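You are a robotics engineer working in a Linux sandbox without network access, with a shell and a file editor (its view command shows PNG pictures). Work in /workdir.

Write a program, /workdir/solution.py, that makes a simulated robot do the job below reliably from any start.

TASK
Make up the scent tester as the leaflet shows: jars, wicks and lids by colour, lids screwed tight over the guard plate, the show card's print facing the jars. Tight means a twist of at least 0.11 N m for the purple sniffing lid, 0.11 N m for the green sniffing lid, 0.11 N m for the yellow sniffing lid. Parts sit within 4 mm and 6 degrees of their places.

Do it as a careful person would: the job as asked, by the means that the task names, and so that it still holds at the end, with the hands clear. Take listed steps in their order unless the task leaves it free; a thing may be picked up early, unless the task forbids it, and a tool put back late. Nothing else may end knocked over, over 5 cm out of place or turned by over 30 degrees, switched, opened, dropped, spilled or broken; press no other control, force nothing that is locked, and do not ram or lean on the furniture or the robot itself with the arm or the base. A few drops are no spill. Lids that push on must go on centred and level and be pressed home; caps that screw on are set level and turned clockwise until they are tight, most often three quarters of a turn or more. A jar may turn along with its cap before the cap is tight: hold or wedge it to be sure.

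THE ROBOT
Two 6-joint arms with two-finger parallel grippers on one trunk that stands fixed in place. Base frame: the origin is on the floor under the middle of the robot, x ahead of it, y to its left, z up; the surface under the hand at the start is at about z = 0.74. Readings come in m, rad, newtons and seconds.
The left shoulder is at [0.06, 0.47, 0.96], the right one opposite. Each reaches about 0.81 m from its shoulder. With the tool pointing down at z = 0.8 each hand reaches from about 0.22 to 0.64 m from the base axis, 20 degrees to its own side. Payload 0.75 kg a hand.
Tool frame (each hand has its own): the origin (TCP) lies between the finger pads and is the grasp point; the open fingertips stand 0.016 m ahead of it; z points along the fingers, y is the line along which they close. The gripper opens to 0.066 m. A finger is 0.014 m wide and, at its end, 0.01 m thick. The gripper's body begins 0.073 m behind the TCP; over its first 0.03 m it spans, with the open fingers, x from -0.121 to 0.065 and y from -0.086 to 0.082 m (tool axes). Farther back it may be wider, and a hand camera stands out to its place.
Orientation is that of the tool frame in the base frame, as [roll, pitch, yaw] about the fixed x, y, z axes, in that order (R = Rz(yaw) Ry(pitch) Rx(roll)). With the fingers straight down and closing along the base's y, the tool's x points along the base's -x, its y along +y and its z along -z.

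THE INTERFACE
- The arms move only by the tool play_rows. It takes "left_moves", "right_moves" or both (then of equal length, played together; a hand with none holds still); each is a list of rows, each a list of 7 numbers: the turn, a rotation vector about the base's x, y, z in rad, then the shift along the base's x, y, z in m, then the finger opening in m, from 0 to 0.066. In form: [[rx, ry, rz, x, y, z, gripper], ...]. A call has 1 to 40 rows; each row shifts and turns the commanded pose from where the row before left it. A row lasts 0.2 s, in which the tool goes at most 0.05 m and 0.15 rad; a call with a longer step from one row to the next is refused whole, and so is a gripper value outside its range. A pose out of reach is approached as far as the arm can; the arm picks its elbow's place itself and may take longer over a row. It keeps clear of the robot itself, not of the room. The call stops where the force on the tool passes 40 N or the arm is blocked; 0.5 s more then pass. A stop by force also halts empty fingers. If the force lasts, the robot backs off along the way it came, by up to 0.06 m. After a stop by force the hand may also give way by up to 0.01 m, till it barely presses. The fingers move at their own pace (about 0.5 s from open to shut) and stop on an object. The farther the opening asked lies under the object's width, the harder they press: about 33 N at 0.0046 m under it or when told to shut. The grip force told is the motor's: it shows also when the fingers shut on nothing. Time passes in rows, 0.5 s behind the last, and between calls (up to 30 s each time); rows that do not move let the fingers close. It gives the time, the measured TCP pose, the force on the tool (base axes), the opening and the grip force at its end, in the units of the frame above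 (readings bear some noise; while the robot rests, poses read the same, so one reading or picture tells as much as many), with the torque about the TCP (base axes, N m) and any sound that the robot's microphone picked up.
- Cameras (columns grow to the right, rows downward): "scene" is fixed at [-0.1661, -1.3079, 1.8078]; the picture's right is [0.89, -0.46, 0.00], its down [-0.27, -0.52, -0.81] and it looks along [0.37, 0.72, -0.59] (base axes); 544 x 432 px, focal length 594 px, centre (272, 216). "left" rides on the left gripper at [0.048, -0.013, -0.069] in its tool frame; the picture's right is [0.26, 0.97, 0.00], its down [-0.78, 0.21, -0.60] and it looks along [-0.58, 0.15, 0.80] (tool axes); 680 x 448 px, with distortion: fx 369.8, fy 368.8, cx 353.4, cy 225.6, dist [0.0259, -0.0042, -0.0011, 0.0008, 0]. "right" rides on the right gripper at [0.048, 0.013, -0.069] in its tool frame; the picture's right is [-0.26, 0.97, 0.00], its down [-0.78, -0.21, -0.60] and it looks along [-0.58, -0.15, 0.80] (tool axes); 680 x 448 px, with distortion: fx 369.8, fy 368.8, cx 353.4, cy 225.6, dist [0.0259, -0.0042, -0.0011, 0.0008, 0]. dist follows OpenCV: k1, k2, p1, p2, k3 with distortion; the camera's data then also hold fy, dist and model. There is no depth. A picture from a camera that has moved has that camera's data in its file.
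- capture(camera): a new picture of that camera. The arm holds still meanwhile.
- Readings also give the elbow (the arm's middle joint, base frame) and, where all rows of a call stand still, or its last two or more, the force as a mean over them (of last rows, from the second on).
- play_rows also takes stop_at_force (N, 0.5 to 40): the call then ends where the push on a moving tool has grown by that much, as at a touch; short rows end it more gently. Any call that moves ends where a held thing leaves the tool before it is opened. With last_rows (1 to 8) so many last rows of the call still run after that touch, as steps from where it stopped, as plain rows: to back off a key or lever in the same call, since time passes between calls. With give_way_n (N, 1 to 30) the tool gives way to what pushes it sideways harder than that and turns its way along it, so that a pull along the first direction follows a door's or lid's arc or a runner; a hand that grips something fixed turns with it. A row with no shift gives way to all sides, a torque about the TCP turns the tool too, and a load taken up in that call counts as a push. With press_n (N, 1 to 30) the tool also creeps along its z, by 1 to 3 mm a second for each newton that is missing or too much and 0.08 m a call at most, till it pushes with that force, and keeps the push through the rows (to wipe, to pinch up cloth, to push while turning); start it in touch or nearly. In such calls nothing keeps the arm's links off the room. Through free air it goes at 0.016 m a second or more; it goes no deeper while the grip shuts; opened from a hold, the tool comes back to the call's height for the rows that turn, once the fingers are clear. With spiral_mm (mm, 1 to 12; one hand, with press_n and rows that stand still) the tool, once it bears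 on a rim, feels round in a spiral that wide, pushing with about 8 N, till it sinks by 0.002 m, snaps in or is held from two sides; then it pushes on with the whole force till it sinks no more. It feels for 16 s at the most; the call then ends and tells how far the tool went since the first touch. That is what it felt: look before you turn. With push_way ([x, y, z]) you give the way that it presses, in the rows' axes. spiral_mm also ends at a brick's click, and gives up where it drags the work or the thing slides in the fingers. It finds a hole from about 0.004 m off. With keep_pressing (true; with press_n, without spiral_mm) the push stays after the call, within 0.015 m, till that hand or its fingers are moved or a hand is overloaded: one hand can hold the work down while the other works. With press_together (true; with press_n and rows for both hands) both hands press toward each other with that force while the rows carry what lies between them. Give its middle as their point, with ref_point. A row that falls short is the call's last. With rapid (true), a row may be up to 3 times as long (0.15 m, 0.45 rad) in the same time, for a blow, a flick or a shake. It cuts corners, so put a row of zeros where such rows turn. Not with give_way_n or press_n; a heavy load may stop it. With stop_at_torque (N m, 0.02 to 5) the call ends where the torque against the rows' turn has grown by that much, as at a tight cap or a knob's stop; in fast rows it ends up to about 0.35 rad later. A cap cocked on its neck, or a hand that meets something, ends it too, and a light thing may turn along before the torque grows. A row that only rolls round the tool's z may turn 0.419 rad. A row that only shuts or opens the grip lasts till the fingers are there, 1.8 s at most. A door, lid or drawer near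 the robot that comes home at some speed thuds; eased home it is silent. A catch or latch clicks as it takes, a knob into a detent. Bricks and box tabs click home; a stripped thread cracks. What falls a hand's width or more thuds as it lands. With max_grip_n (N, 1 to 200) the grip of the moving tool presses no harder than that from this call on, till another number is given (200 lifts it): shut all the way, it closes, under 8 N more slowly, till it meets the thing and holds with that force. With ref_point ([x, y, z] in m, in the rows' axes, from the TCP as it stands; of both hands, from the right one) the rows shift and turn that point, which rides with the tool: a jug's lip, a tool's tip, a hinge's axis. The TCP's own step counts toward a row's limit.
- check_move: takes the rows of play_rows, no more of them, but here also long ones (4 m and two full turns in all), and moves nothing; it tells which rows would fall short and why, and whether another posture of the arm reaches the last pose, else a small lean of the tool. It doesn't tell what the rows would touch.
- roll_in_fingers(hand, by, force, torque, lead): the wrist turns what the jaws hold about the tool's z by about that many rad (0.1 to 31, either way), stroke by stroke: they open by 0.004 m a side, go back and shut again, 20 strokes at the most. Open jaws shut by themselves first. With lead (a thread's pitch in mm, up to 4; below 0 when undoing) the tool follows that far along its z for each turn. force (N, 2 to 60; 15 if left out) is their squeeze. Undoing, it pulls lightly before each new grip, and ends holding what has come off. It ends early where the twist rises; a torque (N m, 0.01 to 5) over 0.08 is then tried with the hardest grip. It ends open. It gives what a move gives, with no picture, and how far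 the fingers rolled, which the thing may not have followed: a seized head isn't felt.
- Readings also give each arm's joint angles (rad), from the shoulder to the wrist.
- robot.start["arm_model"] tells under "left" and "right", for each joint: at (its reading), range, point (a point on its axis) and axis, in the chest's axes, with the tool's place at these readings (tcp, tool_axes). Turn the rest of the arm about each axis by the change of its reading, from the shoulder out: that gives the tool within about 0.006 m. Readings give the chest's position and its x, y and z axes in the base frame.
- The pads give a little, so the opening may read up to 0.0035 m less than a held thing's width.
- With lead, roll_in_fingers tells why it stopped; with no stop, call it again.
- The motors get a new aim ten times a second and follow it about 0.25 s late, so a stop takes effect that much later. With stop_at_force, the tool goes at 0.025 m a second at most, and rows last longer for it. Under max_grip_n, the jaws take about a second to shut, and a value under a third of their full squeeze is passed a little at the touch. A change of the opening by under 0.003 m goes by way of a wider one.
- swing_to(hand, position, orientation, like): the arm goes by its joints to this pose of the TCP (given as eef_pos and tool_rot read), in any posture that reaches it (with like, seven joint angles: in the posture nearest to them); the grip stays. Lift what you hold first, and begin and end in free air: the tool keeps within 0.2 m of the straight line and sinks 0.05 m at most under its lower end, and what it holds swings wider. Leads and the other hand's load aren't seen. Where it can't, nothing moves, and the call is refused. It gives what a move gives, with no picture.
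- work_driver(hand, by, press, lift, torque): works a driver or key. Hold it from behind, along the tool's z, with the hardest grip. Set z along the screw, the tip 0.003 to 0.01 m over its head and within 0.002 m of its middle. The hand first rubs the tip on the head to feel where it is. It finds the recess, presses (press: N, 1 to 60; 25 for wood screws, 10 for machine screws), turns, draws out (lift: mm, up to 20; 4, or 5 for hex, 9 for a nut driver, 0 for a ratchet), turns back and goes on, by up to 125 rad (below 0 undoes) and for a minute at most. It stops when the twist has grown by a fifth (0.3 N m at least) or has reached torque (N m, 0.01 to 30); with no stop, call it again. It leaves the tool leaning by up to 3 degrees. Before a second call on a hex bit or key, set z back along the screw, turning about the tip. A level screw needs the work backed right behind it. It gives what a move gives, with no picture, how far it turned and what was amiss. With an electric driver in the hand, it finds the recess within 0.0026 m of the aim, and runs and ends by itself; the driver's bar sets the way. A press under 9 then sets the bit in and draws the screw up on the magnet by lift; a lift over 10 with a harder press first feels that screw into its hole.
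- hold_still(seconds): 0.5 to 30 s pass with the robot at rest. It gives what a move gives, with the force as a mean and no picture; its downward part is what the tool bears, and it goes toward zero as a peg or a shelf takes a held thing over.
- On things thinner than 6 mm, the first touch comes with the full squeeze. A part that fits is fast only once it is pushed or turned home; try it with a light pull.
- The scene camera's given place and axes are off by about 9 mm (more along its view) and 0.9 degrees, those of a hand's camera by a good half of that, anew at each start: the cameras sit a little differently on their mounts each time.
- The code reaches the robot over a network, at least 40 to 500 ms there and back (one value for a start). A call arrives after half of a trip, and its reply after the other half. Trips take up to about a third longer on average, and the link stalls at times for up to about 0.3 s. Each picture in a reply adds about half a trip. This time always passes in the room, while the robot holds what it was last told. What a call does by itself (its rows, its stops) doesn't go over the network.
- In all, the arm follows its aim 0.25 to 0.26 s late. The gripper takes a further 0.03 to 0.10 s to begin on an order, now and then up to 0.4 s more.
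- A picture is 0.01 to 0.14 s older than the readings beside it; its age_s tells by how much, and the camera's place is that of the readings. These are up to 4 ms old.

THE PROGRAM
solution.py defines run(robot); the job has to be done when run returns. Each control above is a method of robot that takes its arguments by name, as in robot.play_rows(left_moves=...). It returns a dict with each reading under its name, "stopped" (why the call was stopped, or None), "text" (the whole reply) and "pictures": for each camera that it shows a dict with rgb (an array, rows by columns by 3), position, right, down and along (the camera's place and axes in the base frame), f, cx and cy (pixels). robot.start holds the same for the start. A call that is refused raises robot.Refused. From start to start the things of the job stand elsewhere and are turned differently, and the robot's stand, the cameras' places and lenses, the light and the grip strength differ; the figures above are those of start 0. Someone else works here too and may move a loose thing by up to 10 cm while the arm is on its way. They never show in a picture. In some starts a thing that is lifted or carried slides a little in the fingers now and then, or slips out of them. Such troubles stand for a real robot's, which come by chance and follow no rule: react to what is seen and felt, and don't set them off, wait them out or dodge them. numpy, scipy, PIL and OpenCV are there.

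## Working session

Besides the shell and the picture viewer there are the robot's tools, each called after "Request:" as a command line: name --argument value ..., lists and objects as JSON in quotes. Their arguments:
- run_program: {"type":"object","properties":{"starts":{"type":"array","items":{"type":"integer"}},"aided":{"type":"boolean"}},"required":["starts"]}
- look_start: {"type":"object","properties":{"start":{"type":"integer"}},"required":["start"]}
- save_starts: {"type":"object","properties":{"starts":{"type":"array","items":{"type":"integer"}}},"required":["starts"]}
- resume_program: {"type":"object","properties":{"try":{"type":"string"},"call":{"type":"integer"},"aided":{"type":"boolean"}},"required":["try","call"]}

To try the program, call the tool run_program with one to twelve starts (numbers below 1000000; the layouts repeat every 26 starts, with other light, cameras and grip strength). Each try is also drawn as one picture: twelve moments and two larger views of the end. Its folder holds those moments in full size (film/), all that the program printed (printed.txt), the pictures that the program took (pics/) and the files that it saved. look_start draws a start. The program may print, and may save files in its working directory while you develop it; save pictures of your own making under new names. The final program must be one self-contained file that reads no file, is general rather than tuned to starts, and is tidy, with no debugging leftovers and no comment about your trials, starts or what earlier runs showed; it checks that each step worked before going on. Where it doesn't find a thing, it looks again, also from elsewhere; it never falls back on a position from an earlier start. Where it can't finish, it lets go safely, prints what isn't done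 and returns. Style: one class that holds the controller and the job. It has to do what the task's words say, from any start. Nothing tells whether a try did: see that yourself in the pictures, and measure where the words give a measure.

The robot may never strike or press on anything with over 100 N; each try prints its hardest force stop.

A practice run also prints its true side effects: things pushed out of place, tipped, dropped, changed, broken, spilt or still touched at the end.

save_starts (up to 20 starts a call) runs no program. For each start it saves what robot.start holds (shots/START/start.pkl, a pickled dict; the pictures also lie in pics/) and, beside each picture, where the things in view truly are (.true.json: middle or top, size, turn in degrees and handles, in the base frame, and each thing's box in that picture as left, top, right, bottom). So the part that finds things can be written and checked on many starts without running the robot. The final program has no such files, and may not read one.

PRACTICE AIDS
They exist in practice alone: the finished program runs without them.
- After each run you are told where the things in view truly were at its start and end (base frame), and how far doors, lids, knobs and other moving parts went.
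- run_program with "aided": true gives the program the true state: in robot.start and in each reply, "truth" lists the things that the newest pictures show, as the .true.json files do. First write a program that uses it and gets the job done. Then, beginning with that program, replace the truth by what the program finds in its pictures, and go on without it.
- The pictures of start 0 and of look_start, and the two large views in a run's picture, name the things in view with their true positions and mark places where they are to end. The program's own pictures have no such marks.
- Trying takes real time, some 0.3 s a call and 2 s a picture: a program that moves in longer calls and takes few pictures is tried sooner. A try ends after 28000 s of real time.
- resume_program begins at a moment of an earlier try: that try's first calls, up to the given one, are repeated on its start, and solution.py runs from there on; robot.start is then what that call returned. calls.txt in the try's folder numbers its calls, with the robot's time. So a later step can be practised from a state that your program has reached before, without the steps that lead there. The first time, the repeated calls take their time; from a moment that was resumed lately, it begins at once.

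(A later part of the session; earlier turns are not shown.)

Request:
run_program --starts '[799994,799995,799996,800000,800002,800003,800005,800006,800007,800009]' --aided false

```text
start 799994: the program ran to its end; ended at 1024 s after 612 calls; force stops 0; side effects: none; picture: runs/064_start799994/film.png
truly, at the start (base frame, m): tester base middle [0.45, -0.097, 0.754], turned -103.0 degrees; purple scent jar middle [0.62, 0.035, 0.77], turned 151.0 degrees; purple scent wick middle [0.658, 0.201, 0.762], turned -153.0 degrees; green scent jar middle [0.417, 0.098, 0.77], turned 68.0 degrees; green scent wick middle [0.693, 0.093, 0.762], turned -21.0 degrees; yellow scent jar middle [0.499, 0.128, 0.77], turned 97.0 degrees; yellow scent wick middle [0.486, 0.187, 0.762], turned 163.0 degrees; guard plate middle [0.623, -0.122, 0.747], turned -72.0 degrees; teal show card middle [0.625, -0.375, 0.801], turned -106.0 degrees; purple sniffing lid middle [0.481, -0.365, 0.748], turned 87.0 degrees; green sniffing lid middle [0.471, -0.257, 0.748], turned 76.0 degrees; yellow sniffing lid middle [0.365, -0.322, 0.748], turned 116.0 degrees; small left-foot grey bear slipper middle [0.387, 0.361, 0.773], turned -88.0 degrees; purple size ticket middle [0.541, 0.355, 0.767], turned -90.0 degrees; card holder middle [0.626, -0.376, 0.752], turned -106.0 degrees; grey size ticket middle [0.577, 0.355, 0.767], turned -90.0 degrees
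truly, at the end (base frame, m): tester base middle [0.45, -0.097, 0.754], turned -103.0 degrees; purple scent jar middle [0.455, -0.031, 0.782], turned 166.0 degrees; green scent jar middle [0.441, -0.095, 0.782], turned 76.0 degrees; yellow scent jar middle [0.426, -0.16, 0.782], turned 76.0 degrees; guard plate middle [0.441, -0.094, 0.792], turned -103.0 degrees; teal show card middle [0.504, -0.109, 0.807], turned -103.0 degrees; purple sniffing lid middle [0.455, -0.031, 0.809], turned 138.0 degrees; green sniffing lid middle [0.441, -0.095, 0.809], turned 107.0 degrees; yellow sniffing lid middle [0.426, -0.16, 0.809], turned 132.0 degrees; deep shelf board middle [0.396, -0.738, 0.753], turned -90.0 degrees
Hitch: the green wick doesn't sit right.
Hitch: the fingers did not shut on the green wick.
Hitch: the fingers did not shut on the green wick.
The scent tester is made up.

start 799995: the program ran to its end; ended at 923 s after 518 calls; force stops 0; side effects: none; picture: runs/064_start799995/film.png
truly, at the start (base frame, m): tester base middle [0.417, 0.061, 0.754], turned -87.0 degrees; purple scent jar middle [0.627, 0.214, 0.77], turned -129.0 degrees; purple scent wick middle [0.534, 0.261, 0.762], turned 129.0 degrees; green scent jar middle [0.339, 0.272, 0.77], turned 177.0 degrees; green scent wick middle [0.536, 0.344, 0.762], turned 124.0 degrees; yellow scent jar middle [0.471, 0.219, 0.77], turned -62.0 degrees; yellow scent wick middle [0.412, 0.244, 0.762], turned 55.0 degrees; guard plate middle [0.607, 0.04, 0.747], turned -70.0 degrees; teal show card middle [0.601, -0.172, 0.801], turned -81.0 degrees; purple sniffing lid middle [0.429, -0.255, 0.748], turned -12.0 degrees; green sniffing lid middle [0.478, -0.131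, 0.748], turned 36.0 degrees; yellow sniffing lid middle [0.361, -0.145, 0.748], turned 22.0 degrees; card holder middle [0.602, -0.172, 0.752], turned -81.0 degrees; small left-foot grey bear slipper middle [0.387, 0.511, 0.773], turned -88.0 degrees; purple size ticket middle [0.541, 0.505, 0.767], turned -90.0 degrees
truly, at the end (base frame, m): tester base middle [0.417, 0.061, 0.754], turned -87.0 degrees; purple scent jar middle [0.403, 0.127, 0.782], turned -178.0 degrees; green scent jar middle [0.407, 0.061, 0.782], turned 92.0 degrees; yellow scent jar middle [0.411, -0.005, 0.782], turned -88.0 degrees; guard plate middle [0.406, 0.062, 0.792], turned -87.0 degrees; teal show card middle [0.472, 0.065, 0.807], turned -87.0 degrees; purple sniffing lid middle [0.403, 0.127, 0.809], turned 117.0 degrees; green sniffing lid middle [0.407, 0.061, 0.809], turned 96.0 degrees; yellow sniffing lid middle [0.411, -0.005, 0.809], turned 47.0 degrees; small left-foot grey bear slipper middle [0.387, 0.511, 0.773], turned -88.0 degrees; deep shelf board middle [0.396, -0.588, 0.753], turned -90.0 degrees; purple size ticket middle [0.541, 0.505, 0.767], turned -90.0 degrees; grey size ticket middle [0.577, 0.505, 0.767], turned -90.0 degrees; shallow shelf board middle [0.531, -0.588, 0.753], turned -90.0 degrees; ticket holder middle [0.595, 0.505, 0.75], turned -90.0 degrees
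The scent tester is made up.

start 799996: the program ran to its end; ended at 1006 s after 562 calls; force stops 0; side effects: none; picture: runs/064_start799996/film.png
truly, at the start (base frame, m): tester base middle [0.457, 0.034, 0.754], turned -83.0 degrees; purple scent jar middle [0.517, 0.242, 0.77], turned -95.0 degrees; purple scent wick middle [0.418, 0.36, 0.762], turned 108.0 degrees; green scent jar middle [0.397, 0.303, 0.77], turned -12.0 degrees; green scent wick middle [0.594, 0.307, 0.762], turned 28.0 degrees; yellow scent jar middle [0.481, 0.183, 0.77], turned -177.0 degrees; yellow scent wick middle [0.46, 0.356, 0.762], turned -68.0 degrees; guard plate middle [0.656, 0.058, 0.747], turned 95.0 degrees; teal show card middle [0.632, -0.231, 0.801], turned -111.0 degrees; purple sniffing lid middle [0.418, -0.292, 0.748], turned 6.0 degrees; green sniffing lid middle [0.46, -0.178, 0.748], turned 73.0 degrees; yellow sniffing lid middle [0.376, -0.168, 0.748], turned 112.0 degrees; small left-foot grey bear slipper middle [0.387, 0.511, 0.773], turned -88.0 degrees; purple size ticket middle [0.541, 0.505, 0.767], turned -90.0 degrees; grey size ticket middle [0.577, 0.505, 0.767], turned -90.0 degrees; small right-foot purple rabbit slipper middle [0.387, 0.608, 0.768], turned 85.0 degrees
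truly, at the end (base frame, m): tester base middle [0.456, 0.034, 0.754], turned -83.0 degrees; purple scent jar middle [0.439, 0.098, 0.782], turned -84.0 degrees; green scent jar middle [0.447, 0.033, 0.782], turned -83.0 degrees; yellow scent jar middle [0.454, -0.033, 0.782], turned 95.0 degrees; guard plate middle [0.446, 0.034, 0.792], turned 97.0 degrees; teal show card middle [0.515, 0.041, 0.807], turned -83.0 degrees; purple sniffing lid middle [0.439, 0.098, 0.809], turned 127.0 degrees; green sniffing lid middle [0.447, 0.033, 0.809], turned 142.0 degrees; yellow sniffing lid middle [0.454, -0.033, 0.809], turned 139.0 degrees; small left-foot grey bear slipper middle [0.387, 0.511, 0.773], turned -88.0 degrees; deep shelf board middle [0.396, -0.588, 0.753], turned -90.0 degrees; small right-foot purple rabbit slipper middle [0.387, 0.608, 0.768], turned 85.0 degrees; purple size ticket middle [0.541, 0.505, 0.767], turned -90.0 degrees; shallow shelf board middle [0.531, -0.588, 0.753], turned -90.0 degrees; grey size ticket middle [0.577, 0.505, 0.767], turned -90.0 degrees
The scent tester is made up.

start 800000: the program ran to its end; ended at 991 s after 583 calls; force stops 0; side effects: none; picture: runs/064_start800000/film.png
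truly, at the start (base frame, m): tester base middle [0.471, -0.078, 0.754], turned -92.0 degrees; purple scent jar middle [0.626, 0.215, 0.77], turned 154.0 degrees; purple scent wick middle [0.491, 0.192, 0.762], turned -39.0 degrees; green scent jar middle [0.405, 0.068, 0.77], turned 178.0 degrees; green scent wick middle [0.541, 0.241, 0.762], turned 153.0 degrees; yellow scent jar middle [0.433, 0.142, 0.77], turned 7.0 degrees; yellow scent wick middle [0.543, 0.16, 0.762], turned 0.0 degrees; guard plate middle [0.604, -0.007, 0.747], turned -88.0 degrees; teal show card middle [0.575, -0.357, 0.801], turned -94.0 degrees; purple sniffing lid middle [0.437, -0.314, 0.748], turned 159.0 degrees; green sniffing lid middle [0.587, -0.221, 0.748], turned 105.0 degrees; yellow sniffing lid middle [0.393, -0.22, 0.748], turned -168.0 degrees; card holder middle [0.577, -0.357, 0.752], turned -94.0 degrees; small left-foot grey bear slipper middle [0.387, 0.411, 0.773], turned -88.0 degrees; purple size ticket middle [0.541, 0.405, 0.767], turned -90.0 degrees
truly, at the end (base frame, m): tester base middle [0.471, -0.077, 0.754], turned -92.0 degrees; purple scent jar middle [0.463, -0.011, 0.782], turned 87.0 degrees; green scent jar middle [0.461, -0.077, 0.782], turned 177.0 degrees; yellow scent jar middle [0.459, -0.143, 0.782], turned -3.0 degrees; guard plate middle [0.461, -0.076, 0.792], turned -91.0 degrees; teal show card middle [0.529, -0.079, 0.807], turned -92.0 degrees; purple sniffing lid middle [0.463, -0.011, 0.809], turned -88.0 degrees; green sniffing lid middle [0.461, -0.077, 0.809], turned -158.0 degrees; yellow sniffing lid middle [0.459, -0.143, 0.809], turned -151.0 degrees; small left-foot grey bear slipper middle [0.387, 0.411, 0.773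], turned -88.0 degrees; purple size ticket middle [0.541, 0.405, 0.767], turned -90.0 degrees; deep shelf board middle [0.397, -0.688, 0.753], turned -90.0 degrees; grey size ticket middle [0.577, 0.405, 0.767], turned -90.0 degrees; card holder middle [0.575, -0.357, 0.752], turned -94.0 degrees; ticket holder middle [0.595, 0.405, 0.75], turned -90.0 degrees; pink size ticket middle [0.613, 0.405, 0.767], turned -90.0 degrees
Hitch: the yellow jar isn't where it was.
Hitch: the card has moved.
The scent tester is made up.

start 800002: the program ran to its end; ended at 958 s after 567 calls; force stops 0; side effects: none; picture: runs/064_start800002/film.png
truly, at the start (base frame, m): tester base middle [0.465, -0.058, 0.754], turned -72.0 degrees; purple scent jar middle [0.667, 0.096, 0.77], turned -46.0 degrees; purple scent wick middle [0.659, 0.157, 0.762], turned 37.0 degrees; green scent jar middle [0.437, 0.14, 0.77], turned -36.0 degrees; green scent wick middle [0.567, 0.21, 0.762], turned -90.0 degrees; yellow scent jar middle [0.551, 0.138, 0.77], turned -74.0 degrees; yellow scent wick middle [0.43, 0.256, 0.762], turned 84.0 degrees; guard plate middle [0.654, -0.056, 0.747], turned 74.0 degrees; teal show card middle [0.638, -0.275, 0.801], turned -79.0 degrees; purple sniffing lid middle [0.539, -0.339, 0.748], turned -72.0 degrees; green sniffing lid middle [0.51, -0.251, 0.748], turned -175.0 degrees; yellow sniffing lid middle [0.441, -0.295, 0.748], turned 105.0 degrees; small left-foot grey bear slipper middle [0.437, 0.411, 0.773], turned -88.0 degrees
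truly, at the end (base frame, m): tester base middle [0.465, -0.058, 0.754], turned -72.0 degrees; purple scent jar middle [0.435, 0.002, 0.782], turned -72.0 degrees; green scent jar middle [0.455, -0.061, 0.782], turned -73.0 degrees; guard plate middle [0.456, -0.061, 0.792], turned 107.0 degrees; teal show card middle [0.521, -0.039, 0.807], turned -72.0 degrees; purple sniffing lid middle [0.435, 0.002, 0.809], turned 3.0 degrees; green sniffing lid middle [0.455, -0.061, 0.809], turned -126.0 degrees; yellow sniffing lid middle [0.475, -0.124, 0.809], turned 122.0 degrees; deep shelf board middle [0.447, -0.688, 0.753], turned -90.0 degrees
Hitch: the green jar isn't where it was.
The scent tester is made up.

start 800003: the program ran to its end; ended at 1122 s after 577 calls; force stops 0; side effects: none; picture: runs/064_start800003/film.png
truly, at the start (base frame, m): tester base middle [0.463, -0.106, 0.754], turned -87.0 degrees; purple scent jar middle [0.657, 0.143, 0.77], turned 114.0 degrees; purple scent wick middle [0.447, 0.181, 0.762], turned -66.0 degrees; green scent jar middle [0.391, 0.062, 0.77], turned -133.0 degrees; green scent wick middle [0.538, 0.133, 0.762], turned 49.0 degrees; yellow scent jar middle [0.478, 0.072, 0.77], turned -104.0 degrees; yellow scent wick middle [0.333, 0.186, 0.762], turned 117.0 degrees; guard plate middle [0.626, -0.019, 0.747], turned 100.0 degrees; teal show card middle [0.626, -0.229, 0.801], turned -77.0 degrees; purple sniffing lid middle [0.428, -0.255, 0.748], turned 22.0 degrees; green sniffing lid middle [0.509, -0.323, 0.748], turned -39.0 degrees; yellow sniffing lid middle [0.352, -0.172, 0.748], turned -100.0 degrees; card holder middle [0.627, -0.229, 0.752], turned -77.0 degrees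; small left-foot grey bear slipper middle [0.387, 0.411, 0.773], turned -88.0 degrees; purple size ticket middle [0.541, 0.405, 0.767], turned -90.0 degrees
truly, at the end (base frame, m): tester base middle [0.463, -0.106, 0.754], turned -87.0 degrees; purple scent jar middle [0.449, -0.04, 0.782], turned 93.0 degrees; green scent jar middle [0.453, -0.106, 0.782], turned -88.0 degrees; guard plate middle [0.453, -0.107, 0.792], turned 93.0 degrees; teal show card middle [0.518, -0.102, 0.807], turned -87.0 degrees; purple sniffing lid middle [0.449, -0.04, 0.809], turned 45.0 degrees; green sniffing lid middle [0.453, -0.106, 0.809], turned 18.0 degrees; yellow sniffing lid middle [0.457, -0.172, 0.809], turned -103.0 degrees; small left-foot grey bear slipper middle [0.387, 0.411, 0.773], turned -88.0 degrees; purple size ticket middle [0.541, 0.405, 0.767], turned -90.0 degrees; deep shelf board middle [0.396, -0.688, 0.753], turned -90.0 degrees; grey size ticket middle [0.577, 0.405, 0.767], turned -90.0 degrees; ticket holder middle [0.595, 0.405, 0.75], turned -90.0 degrees; pink size ticket middle [0.613, 0.405, 0.767], turned -90.0 degrees
Hitch: the right arm was stopped: stopped in row 5 (right hand): the held thing left the tool; the commanded pose is now the measured one.
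The scent tester is made up.

start 800005: the program ran to its end; ended at 1025 s after 543 calls; force stops 0; side effects: none; picture: runs/064_start800005/film.png
truly, at the start (base frame, m): tester base middle [0.447, -0.051, 0.754], turned -71.0 degrees; purple scent jar middle [0.591, 0.053, 0.77], turned -100.0 degrees; purple scent wick middle [0.629, 0.174, 0.762], turned 122.0 degrees; green scent jar middle [0.376, 0.132, 0.77], turned -18.0 degrees; green scent wick middle [0.699, 0.133, 0.762], turned -96.0 degrees; yellow scent jar middle [0.495, 0.163, 0.77], turned 152.0 degrees; yellow scent wick middle [0.485, 0.1, 0.762], turned 166.0 degrees; guard plate middle [0.592, -0.087, 0.747], turned -96.0 degrees; teal show card middle [0.572, -0.312, 0.801], turned -98.0 degrees; purple sniffing lid middle [0.436, -0.282, 0.748], turned -138.0 degrees; green sniffing lid middle [0.488, -0.208, 0.748], turned -163.0 degrees; yellow sniffing lid middle [0.353, -0.281, 0.748], turned -44.0 degrees; card holder middle [0.573, -0.312, 0.752], turned -98.0 degrees; small left-foot grey bear slipper middle [0.387, 0.411, 0.773], turned -88.0 degrees; purple size ticket middle [0.541, 0.405, 0.767], turned -90.0 degrees
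truly, at the end (base frame, m): tester base middle [0.447, -0.051, 0.754], turned -71.0 degrees; purple scent jar middle [0.416, 0.009, 0.782], turned -161.0 degrees; green scent jar middle [0.438, -0.054, 0.782], turned 18.0 degrees; yellow scent jar middle [0.46, -0.116, 0.782], turned 18.0 degrees; guard plate middle [0.437, -0.052, 0.792], turned -71.0 degrees; teal show card middle [0.504, -0.03, 0.807], turned -71.0 degrees; purple sniffing lid middle [0.416, 0.009, 0.809], turned -95.0 degrees; green sniffing lid middle [0.438, -0.054, 0.809], turned -135.0 degrees; yellow sniffing lid middle [0.46, -0.116, 0.809], turned -27.0 degrees; small left-foot grey bear slipper middle [0.387, 0.411, 0.773], turned -88.0 degrees; small right-foot purple rabbit slipper middle [0.387, 0.508, 0.768], turned 85.0 degrees; purple size ticket middle [0.541, 0.405, 0.767], turned -90.0 degrees; deep shelf board middle [0.397, -0.688, 0.753], turned -90.0 degrees; grey size ticket middle [0.577, 0.405, 0.767], turned -90.0 degrees; card holder middle [0.57, -0.312, 0.752], turned -98.0 degrees; ticket holder middle [0.595, 0.405, 0.75], turned -90.0 degrees
Hitch: the purple jar isn't where it was.
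The scent tester is made up.

start 800006: the program ran to its end; ended at 1066 s after 617 calls; force stops 0; side effects: none; picture: runs/064_start800006/film.png
truly, at the start (base frame, m): tester base middle [0.48, -0.02, 0.754], turned -90.0 degrees; purple scent jar middle [0.622, 0.124, 0.77], turned -18.0 degrees; purple scent wick middle [0.565, 0.198, 0.762], turned -21.0 degrees; green scent jar middle [0.372, 0.12, 0.77], turned -150.0 degrees; green scent wick middle [0.546, 0.25, 0.762], turned -68.0 degrees; yellow scent jar middle [0.504, 0.166, 0.77], turned 167.0 degrees; yellow scent wick middle [0.392, 0.206, 0.762], turned -21.0 degrees; guard plate middle [0.615, -0.016, 0.747], turned -80.0 degrees; teal show card middle [0.588, -0.24, 0.801], turned -78.0 degrees; purple sniffing lid middle [0.459, -0.261, 0.748], turned 29.0 degrees; green sniffing lid middle [0.464, -0.175, 0.748], turned 110.0 degrees; yellow sniffing lid middle [0.381, -0.253, 0.748], turned 148.0 degrees; card holder middle [0.589, -0.24, 0.752], turned -78.0 degrees
truly, at the end (base frame, m): tester base middle [0.48, -0.02, 0.754], turned -90.0 degrees; purple scent jar middle [0.47, 0.046, 0.782], turned -1.0 degrees; green scent jar middle [0.47, -0.02, 0.782], turned 88.0 degrees; yellow scent jar middle [0.47, -0.086, 0.782], turned 89.0 degrees; guard plate middle [0.469, -0.019, 0.792], turned -90.0 degrees; teal show card middle [0.538, -0.02, 0.807], turned -90.0 degrees; purple sniffing lid middle [0.47, 0.046, 0.809], turned 130.0 degrees; green sniffing lid middle [0.47, -0.02, 0.809], turned 113.0 degrees; yellow sniffing lid middle [0.47, -0.086, 0.809], turned 165.0 degrees; small left-foot grey bear slipper middle [0.387, 0.461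, 0.773], turned -88.0 degrees; small right-foot purple rabbit slipper middle [0.388, 0.558, 0.768], turned 85.0 degrees; deep shelf board middle [0.396, -0.638, 0.753], turned -90.0 degrees; purple size ticket middle [0.541, 0.455, 0.767], turned -90.0 degrees; grey size ticket middle [0.577, 0.455, 0.767], turned -90.0 degrees; ticket holder middle [0.595, 0.455, 0.75], turned -90.0 degrees; pink size ticket middle [0.613, 0.455, 0.767], turned -90.0 degrees
The scent tester is made up.

start 800007: the program ran to its end; ended at 1084 s after 567 calls; force stops 0; side effects: none; picture: runs/064_start800007/film.png
truly, at the start (base frame, m): tester base middle [0.467, -0.014, 0.754], turned -88.0 degrees; purple scent jar middle [0.631, 0.146, 0.77], turned 120.0 degrees; purple scent wick middle [0.437, 0.153, 0.762], turned 35.0 degrees; green scent jar middle [0.337, 0.133, 0.77], turned 35.0 degrees; green scent wick middle [0.496, 0.266, 0.762], turned -87.0 degrees; yellow scent jar middle [0.535, 0.154, 0.77], turned -55.0 degrees; yellow scent wick middle [0.45, 0.233, 0.762], turned -43.0 degrees; guard plate middle [0.617, -0.017, 0.747], turned -82.0 degrees; teal show card middle [0.564, -0.302, 0.801], turned -99.0 degrees; purple sniffing lid middle [0.47, -0.242, 0.748], turned -44.0 degrees; green sniffing lid middle [0.468, -0.166, 0.748], turned 23.0 degrees; yellow sniffing lid middle [0.382, -0.224, 0.748], turned 41.0 degrees; small left-foot grey bear slipper middle [0.387, 0.461, 0.773], turned -88.0 degrees; purple size ticket middle [0.541, 0.455, 0.767], turned -90.0 degrees; grey size ticket middle [0.577, 0.455, 0.767], turned -90.0 degrees; pink size ticket middle [0.613, 0.455, 0.767], turned -90.0 degrees
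truly, at the end (base frame, m): tester base middle [0.467, -0.014, 0.754], turned -88.0 degrees; purple scent jar middle [0.455, 0.052, 0.782], turned 91.0 degrees; green scent jar middle [0.457, -0.014, 0.782], turned 91.0 degrees; yellow scent jar middle [0.46, -0.08, 0.782], turned -89.0 degrees; guard plate middle [0.457, -0.013, 0.792], turned -88.0 degrees; teal show card middle [0.525, -0.011, 0.807], turned -88.0 degrees; purple sniffing lid middle [0.455, 0.052, 0.809], turned 58.0 degrees; green sniffing lid middle [0.457, -0.014, 0.809], turned 30.0 degrees; yellow sniffing lid middle [0.46, -0.08, 0.809], turned 69.0 degrees; small left-foot grey bear slipper middle [0.387, 0.461, 0.773], turned -88.0 degrees; small right-foot purple rabbit slipper middle [0.388, 0.558, 0.768], turned 85.0 degrees; deep shelf board middle [0.396, -0.638, 0.753], turned -90.0 degrees; purple size ticket middle [0.541, 0.455, 0.767], turned -90.0 degrees; grey size ticket middle [0.577, 0.455, 0.767], turned -90.0 degrees; card holder middle [0.563, -0.302, 0.752], turned -99.0 degrees; shallow shelf board middle [0.531, -0.638, 0.753], turned -90.0 degrees
The scent tester is made up.

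start 800009: the program ran to its end; ended at 987 s after 495 calls; force stops 0; side effects: none; picture: runs/064_start800009/film.png
truly, at the start (base frame, m): tester base middle [0.389, 0.073, 0.754], turned -91.0 degrees; purple scent jar middle [0.614, 0.212, 0.77], turned -110.0 degrees; purple scent wick middle [0.632, 0.295, 0.762], turned 73.0 degrees; green scent jar middle [0.421, 0.279, 0.77], turned -178.0 degrees; green scent wick middle [0.723, 0.284, 0.762], turned 109.0 degrees; yellow scent jar middle [0.507, 0.206, 0.77], turned -130.0 degrees; yellow scent wick middle [0.477, 0.325, 0.762], turned -105.0 degrees; guard plate middle [0.604, 0.071, 0.747], turned 108.0 degrees; teal show card middle [0.577, -0.214, 0.801], turned -92.0 degrees; purple sniffing lid middle [0.483, -0.206, 0.748], turned 108.0 degrees; green sniffing lid middle [0.511, -0.045, 0.748], turned 82.0 degrees; yellow sniffing lid middle [0.391, -0.178, 0.748], turned -103.0 degrees; small left-foot grey bear slipper middle [0.387, 0.511, 0.773], turned -88.0 degrees; card holder middle [0.578, -0.214, 0.752], turned -92.0 degrees; purple size ticket middle [0.541, 0.505, 0.767], turned -90.0 degrees; grey size ticket middle [0.577, 0.505, 0.767], turned -90.0 degrees
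truly, at the end (base frame, m): tester base middle [0.389, 0.073, 0.754], turned -91.0 degrees; purple scent jar middle [0.381, 0.139, 0.782], turned 178.0 degrees; green scent jar middle [0.379, 0.073, 0.782], turned 87.0 degrees; yellow scent jar middle [0.378, 0.007, 0.782], turned 177.0 degrees; guard plate middle [0.379, 0.074, 0.792], turned 88.0 degrees; teal show card middle [0.445, 0.072, 0.807], turned -91.0 degrees; purple sniffing lid middle [0.381, 0.139, 0.809], turned -147.0 degrees; green sniffing lid middle [0.379, 0.073, 0.809], turned 114.0 degrees; yellow sniffing lid middle [0.378, 0.007, 0.809], turned -97.0 degrees; small left-foot grey bear slipper middle [0.387, 0.511, 0.773], turned -88.0 degrees; deep shelf board middle [0.396, -0.588, 0.753], turned -90.0 degrees; purple size ticket middle [0.541, 0.505, 0.767], turned -90.0 degrees; shallow shelf board middle [0.531, -0.588, 0.753], turned -90.0 degrees; grey size ticket middle [0.577, 0.505, 0.767], turned -90.0 degrees
The scent tester is made up.
```

```bash
cd /workdir; cmp solution.py dev/final_063.py && echo same; ls runs | grep 064; ls runs/064_start799994; ls runs/064_start799994/pics | wc -l; cat dev/pm2.py; cat runs/064_start799994/printed.txt; cat runs/064_start800003/printed.txt
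```

```text
same
064_start799994
064_start799995
064_start799996
064_start800000
064_start800002
064_start800003
064_start800005
064_start800006
064_start800007
064_start800009
calls.txt
film
film.png
pics
printed.txt
solution.py
274
import sys,glob,cv2,numpy as np
run=sys.argv[1]; cols=int(sys.argv[2]); ids=[int(a) for a in sys.argv[3:]]
F={int(f.split('/')[-1].split('_')[0]):f for f in glob.glob('/workdir/runs/%s/pics/*.png'%run)}
w=1360//cols; ims=[]
for i in ids:
    f=F[i]; im=cv2.resize(cv2.imread(f),(w,w*448//680),interpolation=cv2.INTER_AREA); im=(255*(im/255)**.8).astype(np.uint8)
    cv2.putText(im,f.split('/')[-1][:-4],(4,16),0,.55,(0,255,255),2); ims.append(im)
ims+=[0*ims[0]]*(-len(ims)%cols)
cv2.imwrite('/tmp/o.png',np.vstack([np.hstack(ims[i:i+cols]) for i in range(0,len(ims),cols)]))
Hitch: the green wick doesn't sit right.
Hitch: the fingers did not shut on the green wick.
Hitch: the fingers did not shut on the green wick.
The scent tester is made up.
Hitch: the right arm was stopped: stopped in row 5 (right hand): the held thing left the tool; the commanded pose is now the measured one.
The scent tester is made up.
```

```bash
cd /workdir; ls runs/064_start799994/pics/*.png | xargs -n1 basename | tr '\n' ' '; echo; head -5 runs/064_start799994/calls.txt | cut -c1-250; grep -n -i "capture" runs/064_start799994/calls.txt | cut -c1-60 | head -90 | tr '\n' ';'; echo; grep -n -i "left the tool" runs/064_start800003/calls.txt | cut -c1-300; ls runs/064_start800003/pics/*.png | xargs -n1 basename | tail -50 | tr '\n' ' '
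```

```text
000_left.png 000_right.png 000_scene.png 006_left.png 008_left.png 011_left.png 014_left.png 016_left.png 019_left.png 021_left.png 024_left.png 028_right.png 031_right.png 034_right.png 036_right.png 039_right.png 041_right.png 044_right.png 046_right.png 050_left.png 053_left.png 055_left.png 058_left.png 062_right.png 064_right.png 066_right.png 069_right.png 073_left.png 077_left.png 084_left.png 086_left.png 089_left.png 100_left.png 104_right.png 106_right.png 110_right.png 113_right.png 117_right.png 127_right.png 131_left.png 134_left.png 140_left.png 142_left.png 150_left.png 154_right.png 157_right.png 163_right.png 166_right.png 170_right.png 179_right.png 182_left.png 184_left.png 189_left.png 191_left.png 195_left.png 204_left.png 206_left.png 208_left.png 213_left.png 216_left.png 219_left.png 227_left.png 235_right.png 237_right.png 246_right.png 250_right.png 260_left.png 262_left.png 266_left.png 268_left.png 276_left.png 279_right.png 282_right.png 287_right.png 290_right.png 292_right.png 300_right.png 302_right.png 305_right.png 313_right.png 315_right.png 322_right.png 325_right.png 328_right.png 333_right.png 335_right.png 337_right.png 347_right.png 349_right.png 351_right.png 355_right.png 357_right.png 360_right.png 370_right.png 372_right.png 387_right.png 399_right.png 411_right.png 422_right.png 432_right.png 441_right.png 443_right.png 446_right.png 450_right.png 453_right.png 458_right.png 470_right.png 472_right.png 490_right.png 507_right.png 524_right.png 535_right.png 538_right.png 543_right.png 547_right.png 549_right.png 552_right.png 560_right.png 562_right.png 576_right.png 591_right.png 607_right.png 619_right.png 622_right.png 625_right.png 629_right.png 632_right.png 633_left.png 638_right.png 639_left.png 640_right.png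 646_right.png 654_right.png 655_left.png 657_right.png 658_left.png 663_left.png 
1 1.1 s swing_to
2 1.9 s swing_to
3 4.7 s play_rows
4 6.9 s play_rows
5 7.0 s capture
5:5 7.0 s capture;7:7 11.2 s capture;9:9 16.9 s capture;11:11 22.5 s capture;13:13 25.8 s capture;15:15 30.2 s capture;17:17 33.7 s capture;19:19 37.2 s capture;22:22 45.1 s capture;24:24 50.6 s capture;26:26 56.4 s capture;28:28 61.1 s capture;30:30 67.4 s capture;32:32 71.1 s capture;34:34 76.8 s capture;36:36 81.3 s capture;39:39 88.0 s capture;41:41 90.4 s capture;43:43 92.9 s capture;45:45 96.3 s capture;48:48 102.6 s capture;50:50 105.0 s capture;52:52 107.5 s capture;54:54 110.9 s capture;57:57 123.9 s capture;60:60 127.3 s capture;66:66 134.1 s capture;68:68 138.1 s capture;71:71 140.7 s capture;80:80 151.9 s capture;83:83 161.2 s capture;85:85 163.2 s capture;89:89 168.1 s capture;91:91 172.4 s capture;95:95 176.2 s capture;104:104 187.4 s capture;107:107 197.7 s capture;110:110 200.9 s capture;115:115 206.4 s capture;117:117 213.5 s capture;124:124 222.3 s capture;127:127 231.2 s capture;130:130 233.9 s capture;136:136 240.7 s capture;138:138 244.9 s capture;142:142 248.8 s capture;150:150 258.7 s capture;153:153 266.2 s capture;155:155 268.2 s capture;159:159 272.7 s capture;161:161 276.9 s capture;165:165 280.7 s capture;173:173 291.1 s capture;175:175 294.0 s capture;177:177 295.6 s capture;182:182 301.1 s capture;184:184 306.8 s capture;187:187 309.3 s capture;195:195 320.1 s capture;202:202 334.1 s capture;204:204 336.1 s capture;212:212 346.7 s capture;216:216 351.0 s capture;225:225 367.4 s capture;227:227 369.4 s capture;231:231 373.7 s capture;233:233 377.9 s capture;240:240 386.7 s capture;243:243 395.3 s capture;246:246 398.4 s capture;251:251 404.0 s capture;253:253 408.5 s capture;255:255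 409.9 s capture;263:263 420.3 s capture;265:265 426.4 s capture;268:268 429.6 s capture;275:275 438.0 s capture;277:277 443.5 s capture;284:284 452.5 s capture;286:286 454.3 s capture;289:289 457.5 s capture;294:294 463.1 s capture;296:296 468.1 s capture;298:298 469.5 s capture;307:307 481.6 s capture;309:309 485.5 s capture;311:311 487.4 s capture;315:315 491.8 s capture;317:317 496.9 s capture;320:320 499.5 s capture;
315_right.png 317_right.png 323_right.png 333_right.png 335_right.png 338_right.png 342_right.png 345_right.png 349_right.png 358_right.png 360_right.png 372_right.png 383_right.png 396_right.png 411_right.png 423_right.png 425_right.png 427_right.png 434_right.png 437_right.png 439_right.png 452_right.png 454_right.png 470_right.png 485_right.png 502_right.png 510_right.png 512_right.png 516_right.png 521_right.png 523_right.png 526_right.png 537_right.png 539_right.png 554_right.png 571_right.png 584_right.png 597_right.png 600_right.png 603_right.png 608_right.png 611_right.png 612_left.png 616_right.png 619_right.png 621_right.png 622_left.png 624_right.png 625_left.png 630_left.png 
```

View /workdir/runs/064_start799994/film.png

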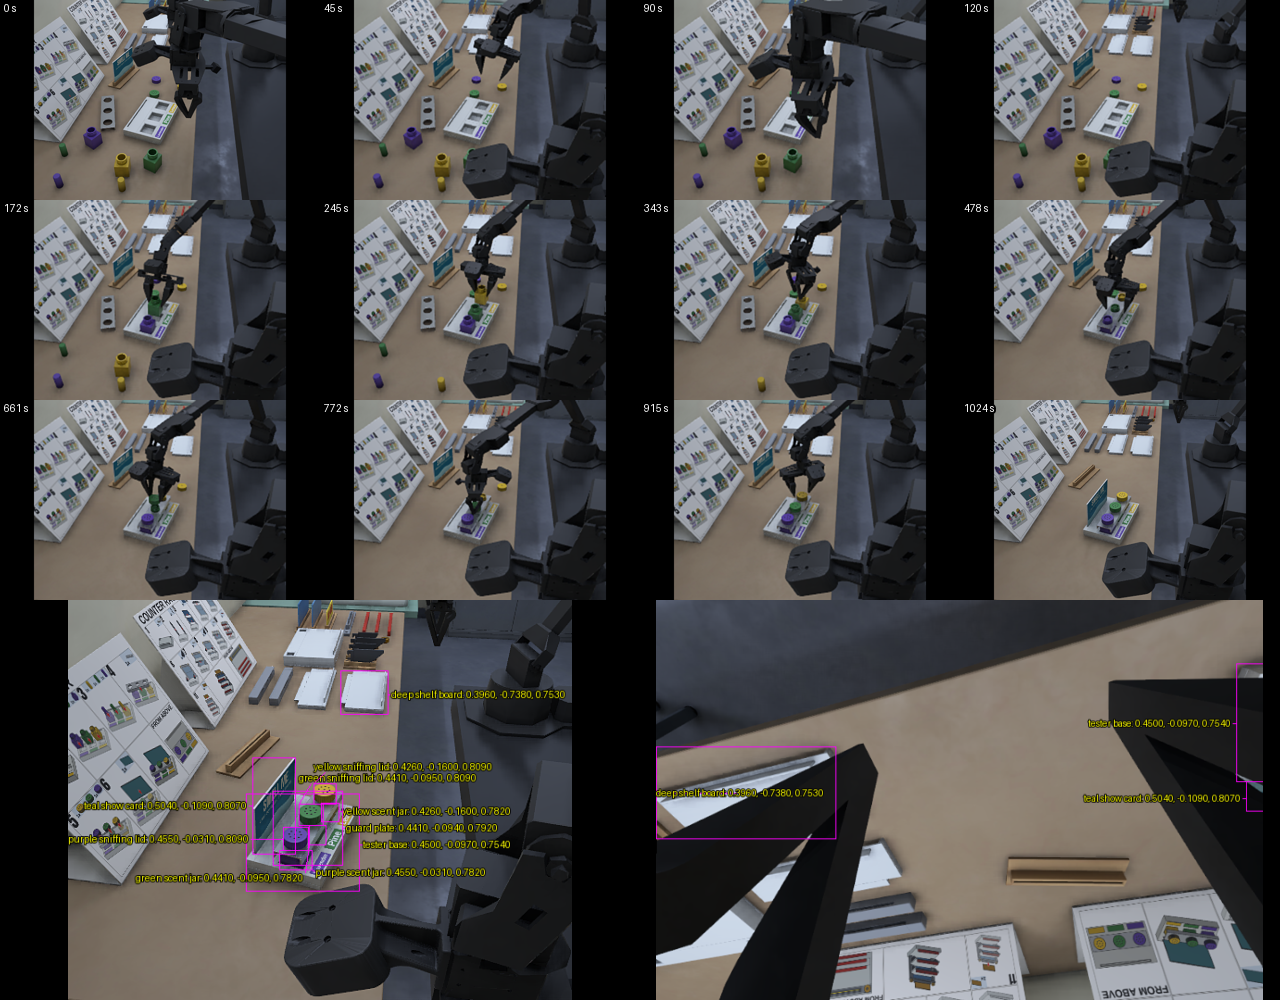

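```bash
cd /workdir/dev; python3 pm2.py 064_start799994 3 282 287 290 292 300 302 305 313 315 347 351 355; cp /tmp/o.png /tmp/a.png
python3 pm2.py 064_start800003 3 584 597 600 603 608 611 612 616 619 621 624 630; cp /tmp/o.png /tmp/b.png
tail -32 /workdir/runs/064_start800003/calls.txt | cut -c1-140; grep -n -i "stop" /workdir/runs/064_start800003/calls.txt | cut -c1-160 | tail -20
```

```text
546 1077.0 s play_rows
547 1078.4 s play_rows
548 1078.7 s capture
549 1080.4 s play_rows
550 1081.8 s play_rows
551 1083.1 s play_rows
552 1085.9 s play_rows
553 1086.2 s capture
554 1089.0 s play_rows
555 1093.0 s play_rows
556 1093.3 s capture
557 1093.8 s capture
558 1095.3 s play_rows
559 1096.7 s play_rows
560 1098.1 s play_rows
561 1098.4 s capture
562 1099.9 s play_rows
563 1101.3 s play_rows
564 1101.6 s capture
565 1103.5 s play_rows
566 1103.8 s capture
567 1104.2 s capture
568 1106.2 s play_rows
569 1106.4 s capture
570 1106.8 s capture
571 1108.1 s play_rows
572 1109.5 s play_rows
573 1111.9 s play_rows
574 1113.5 s play_rows
575 1113.8 s capture
576 1117.9 s play_rows
577 1122.0 s play_rows
```

View /tmp/a.png

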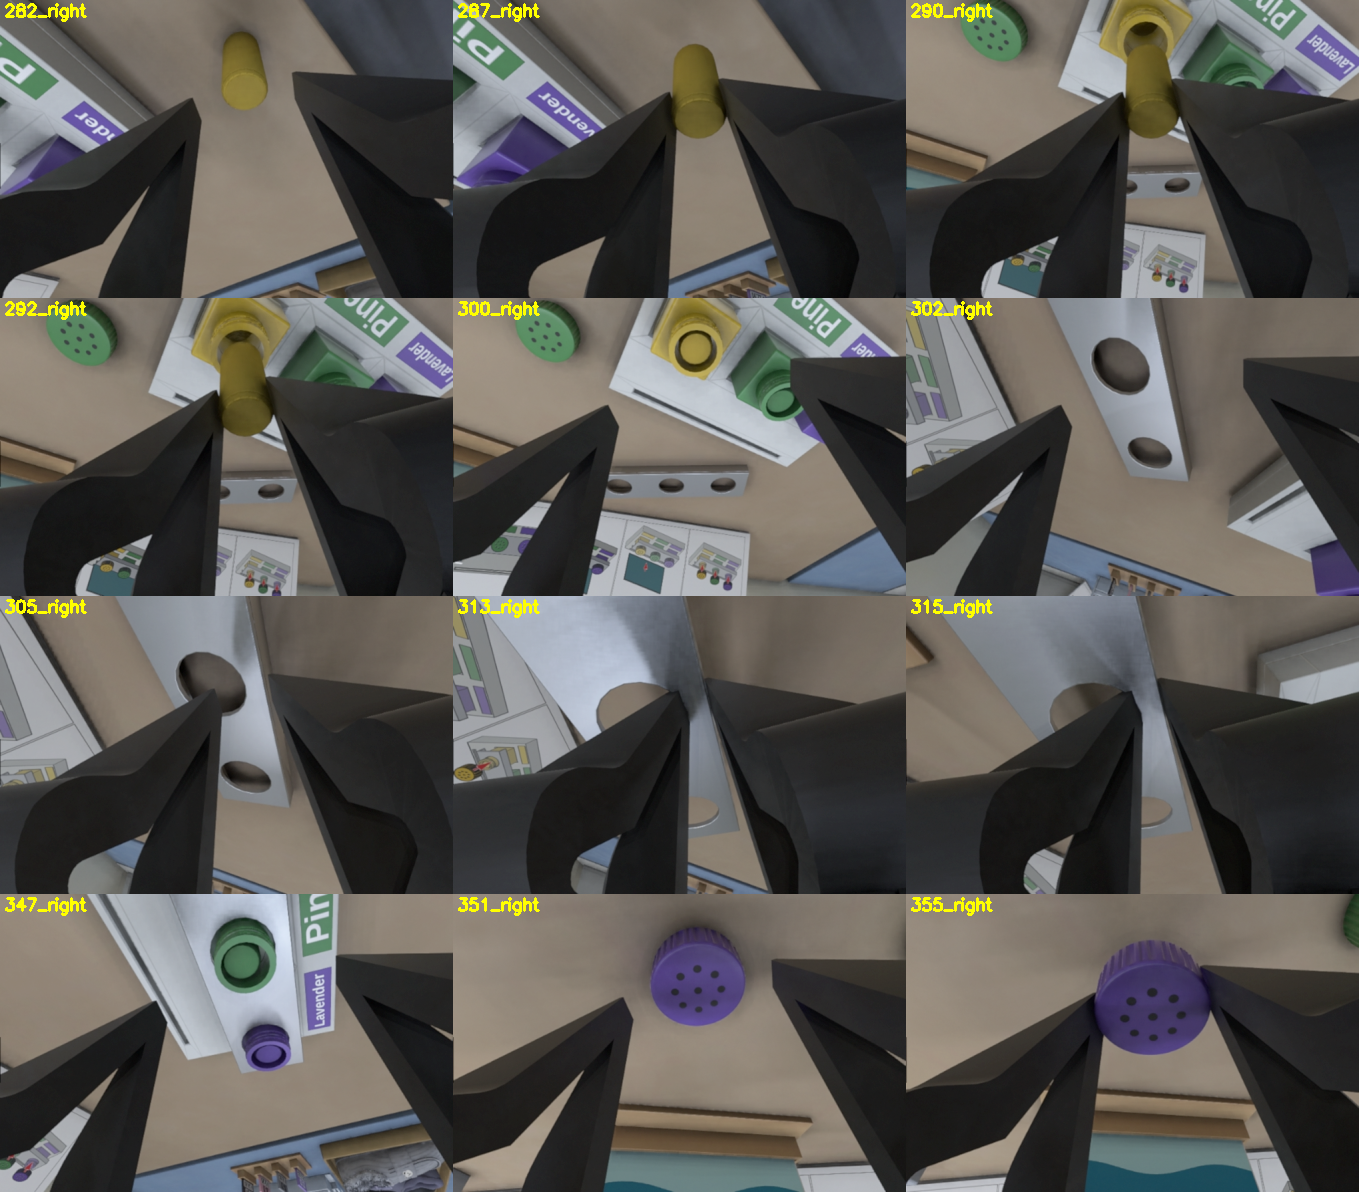

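```bash
cd /workdir/dev; python3 pm2.py 064_start799994 3 213 216 219 227 235 237 246 250 260; cp /tmp/o.png /tmp/c.png; ls /workdir/runs/064_start800003/pics/*.png | xargs -n1 basename | head -90 | tr '\n' ' '; grep -v "play_rows$\|capture$" /workdir/runs/064_start800003/calls.txt | cut -c1-120 | tr '\n' ';'
```

```text
000_left.png 000_right.png 000_scene.png 006_left.png 008_left.png 011_left.png 014_left.png 016_left.png 019_left.png 021_left.png 024_left.png 028_right.png 031_right.png 034_right.png 037_right.png 040_right.png 043_right.png 045_right.png 048_right.png 052_left.png 054_left.png 057_left.png 059_left.png 063_right.png 065_right.png 068_right.png 071_right.png 075_left.png 077_left.png 085_left.png 088_left.png 090_left.png 101_left.png 104_right.png 107_right.png 111_right.png 114_right.png 116_right.png 125_right.png 129_left.png 133_left.png 139_left.png 141_left.png 149_left.png 153_right.png 155_right.png 160_right.png 163_right.png 167_right.png 176_right.png 179_left.png 181_left.png 186_left.png 188_left.png 191_left.png 200_left.png 202_left.png 204_left.png 209_left.png 212_left.png 214_left.png 223_left.png 227_right.png 229_right.png 233_right.png 236_right.png 238_right.png 246_right.png 250_left.png 253_left.png 260_left.png 263_left.png 270_left.png 273_right.png 276_right.png 287_left.png 289_left.png 292_left.png 294_left.png 297_right.png 299_right.png 301_right.png 303_right.png 306_right.png 310_right.png 315_right.png 317_right.png 323_right.png 333_right.png 335_right.png 1 1.2 s swing_to;2 2.1 s swing_to;241 458.0 s swing_to;xargs: basename: terminated by signal 13
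```

View /tmp/c.png

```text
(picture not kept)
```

View /tmp/b.png

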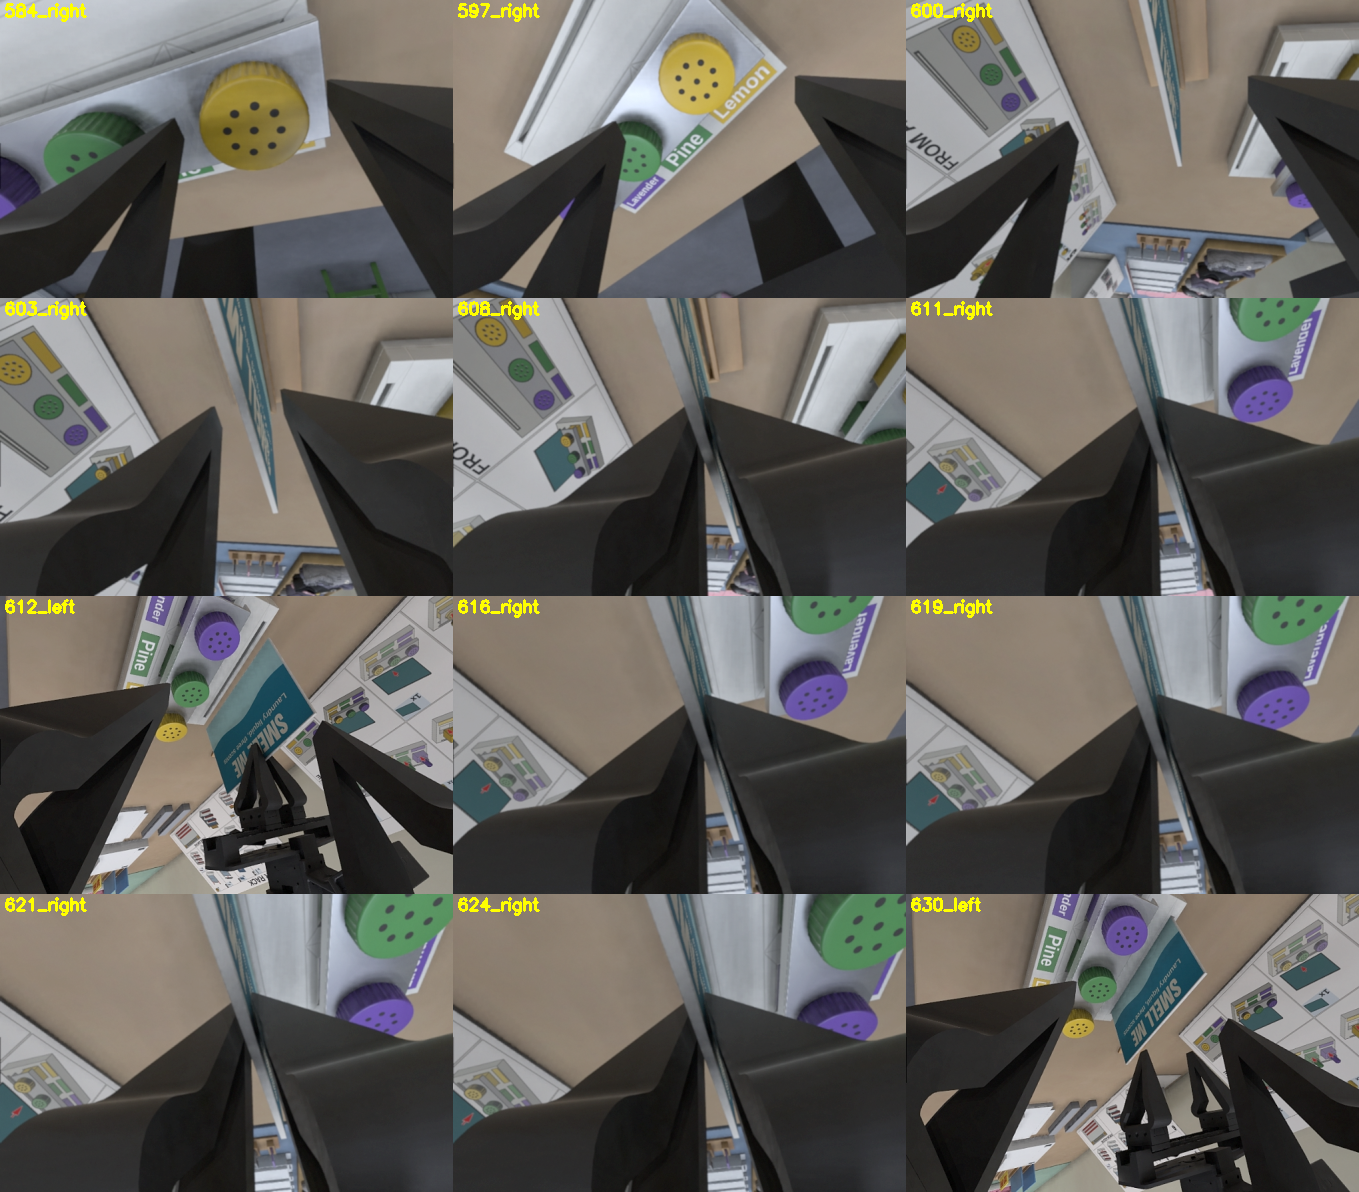

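```bash
cd /workdir/dev; python3 pm2.py 064_start800003 3 273 276 287 292 297 299 301 306 310 315 323 333; cp /tmp/o.png /tmp/d.png
cat > /tmp/wk.py <<'E'
import glob,cv2,numpy as np,os
# For each try: the pictures before the lids in which most of the frame is plate-grey and necks are visible are hard to pick, so list the picture order.
for r in sorted(glob.glob('/workdir/runs/064_start*')):
    ids=sorted((int(os.path.basename(f).split('_')[0]),os.path.basename(f)[-9:-4].strip('_')[0]) for f in glob.glob(r+'/pics/*.png'))
    s=[(i,h) for i,h in ids if 200<i<420]
    print(r[-6:],' '.join('%d%s'%x for x in s))
E
python3 /tmp/wk.py
```

```text
799994 204l 206l 208l 213l 216l 219l 227l 235r 237r 246r 250r 260l 262l 266l 268l 276l 279r 282r 287r 290r 292r 300r 302r 305r 313r 315r 322r 325r 328r 333r 335r 337r 347r 349r 351r 355r 357r 360r 370r 372r 387r 399r 411r
799995 201l 203l 210l 212l 215l 224l 226l 230l 236l 238l 242l 252l 255r 257r 261r 264r 270r 288r 291l 310l 327l 350l 361l 364r 366r 373r 375r 377r 386r 390l 404l 419l
799996 201l 204l 209l 212l 215l 223l 226l 228l 234l 236l 245l 247l 251l 256l 258l 262l 271l 274r 277r 282r 285r 291r 304r 307l 326l 344l 362l 377l 380r 385r 391r 393r 399r 412r 415l
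800000 201l 203l 205l 210l 212l 214l 224l 226l 229l 234l 236l 243l 247r 249r 253r 255r 257r 266r 269l 273l 277l 279l 287l 290r 293r 297r 299r 302r 311r 313r 316r 321r 323r 328r 336r 339r 349r 361r 374r 386r 399r 413r
800002 206l 208l 210l 218l 220l 222l 232l 234l 237l 242l 244l 251l 255r 257r 261r 263r 266r 276r 278r 280r 288r 290r 298r 300r 302r 306r 308r 313r 322r 324r 326r 330r 333r 338r 347r 351l 363l 373l 386l 398l 408l
800003 202l 204l 209l 212l 214l 223l 227r 229r 233r 236r 238r 246r 250l 253l 260l 263l 270l 273r 276r 287l 289l 292l 294l 297r 299r 301r 303r 306r 310r 315r 317r 323r 333r 335r 338r 342r 345r 349r 358r 360r 372r 383r 396r 411r
800005 201l 203l 208l 213l 215l 222l 232l 235l 237l 241l 243l 251l 254r 256r 262r 264r 267r 275r 277r 280r 284r 286r 289r 298r 300r 302r 307r 309r 311r 321r 324l 340l 354l 364l 379l 388l 397l 400r 403r 408r 410r 413r
800006 201l 210l 212l 215l 220l 223l 226l 234l 237l 239l 243l 245l 252l 260l 262l 268l 275l 278l 285l 287l 291l 295l 298l 302l 310l 313r 316r 320r 322r 327r 336r 339l 352l 366l 380l 396l 407l 411r 413r 418r
800007 204l 206l 209l 217l 219l 222l 226l 228l 230l 242l 244l 249l 255l 257l 265l 267l 271l 275l 277l 279l 292l 295r 299r 303r 305r 308r 320r 323l 336l 349l 364l 374l 386l 389r 391r 396r 398r 401r 411r 413r
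800009 201l 203l 205l 214l 216l 218l 224l 226l 230l 239l 242r 244r 249r 251r 254r 263r 266l 283l 297l 315l 331l 334r 336r 340r 342r 344r 354r 357l 372l 389l 404l
```

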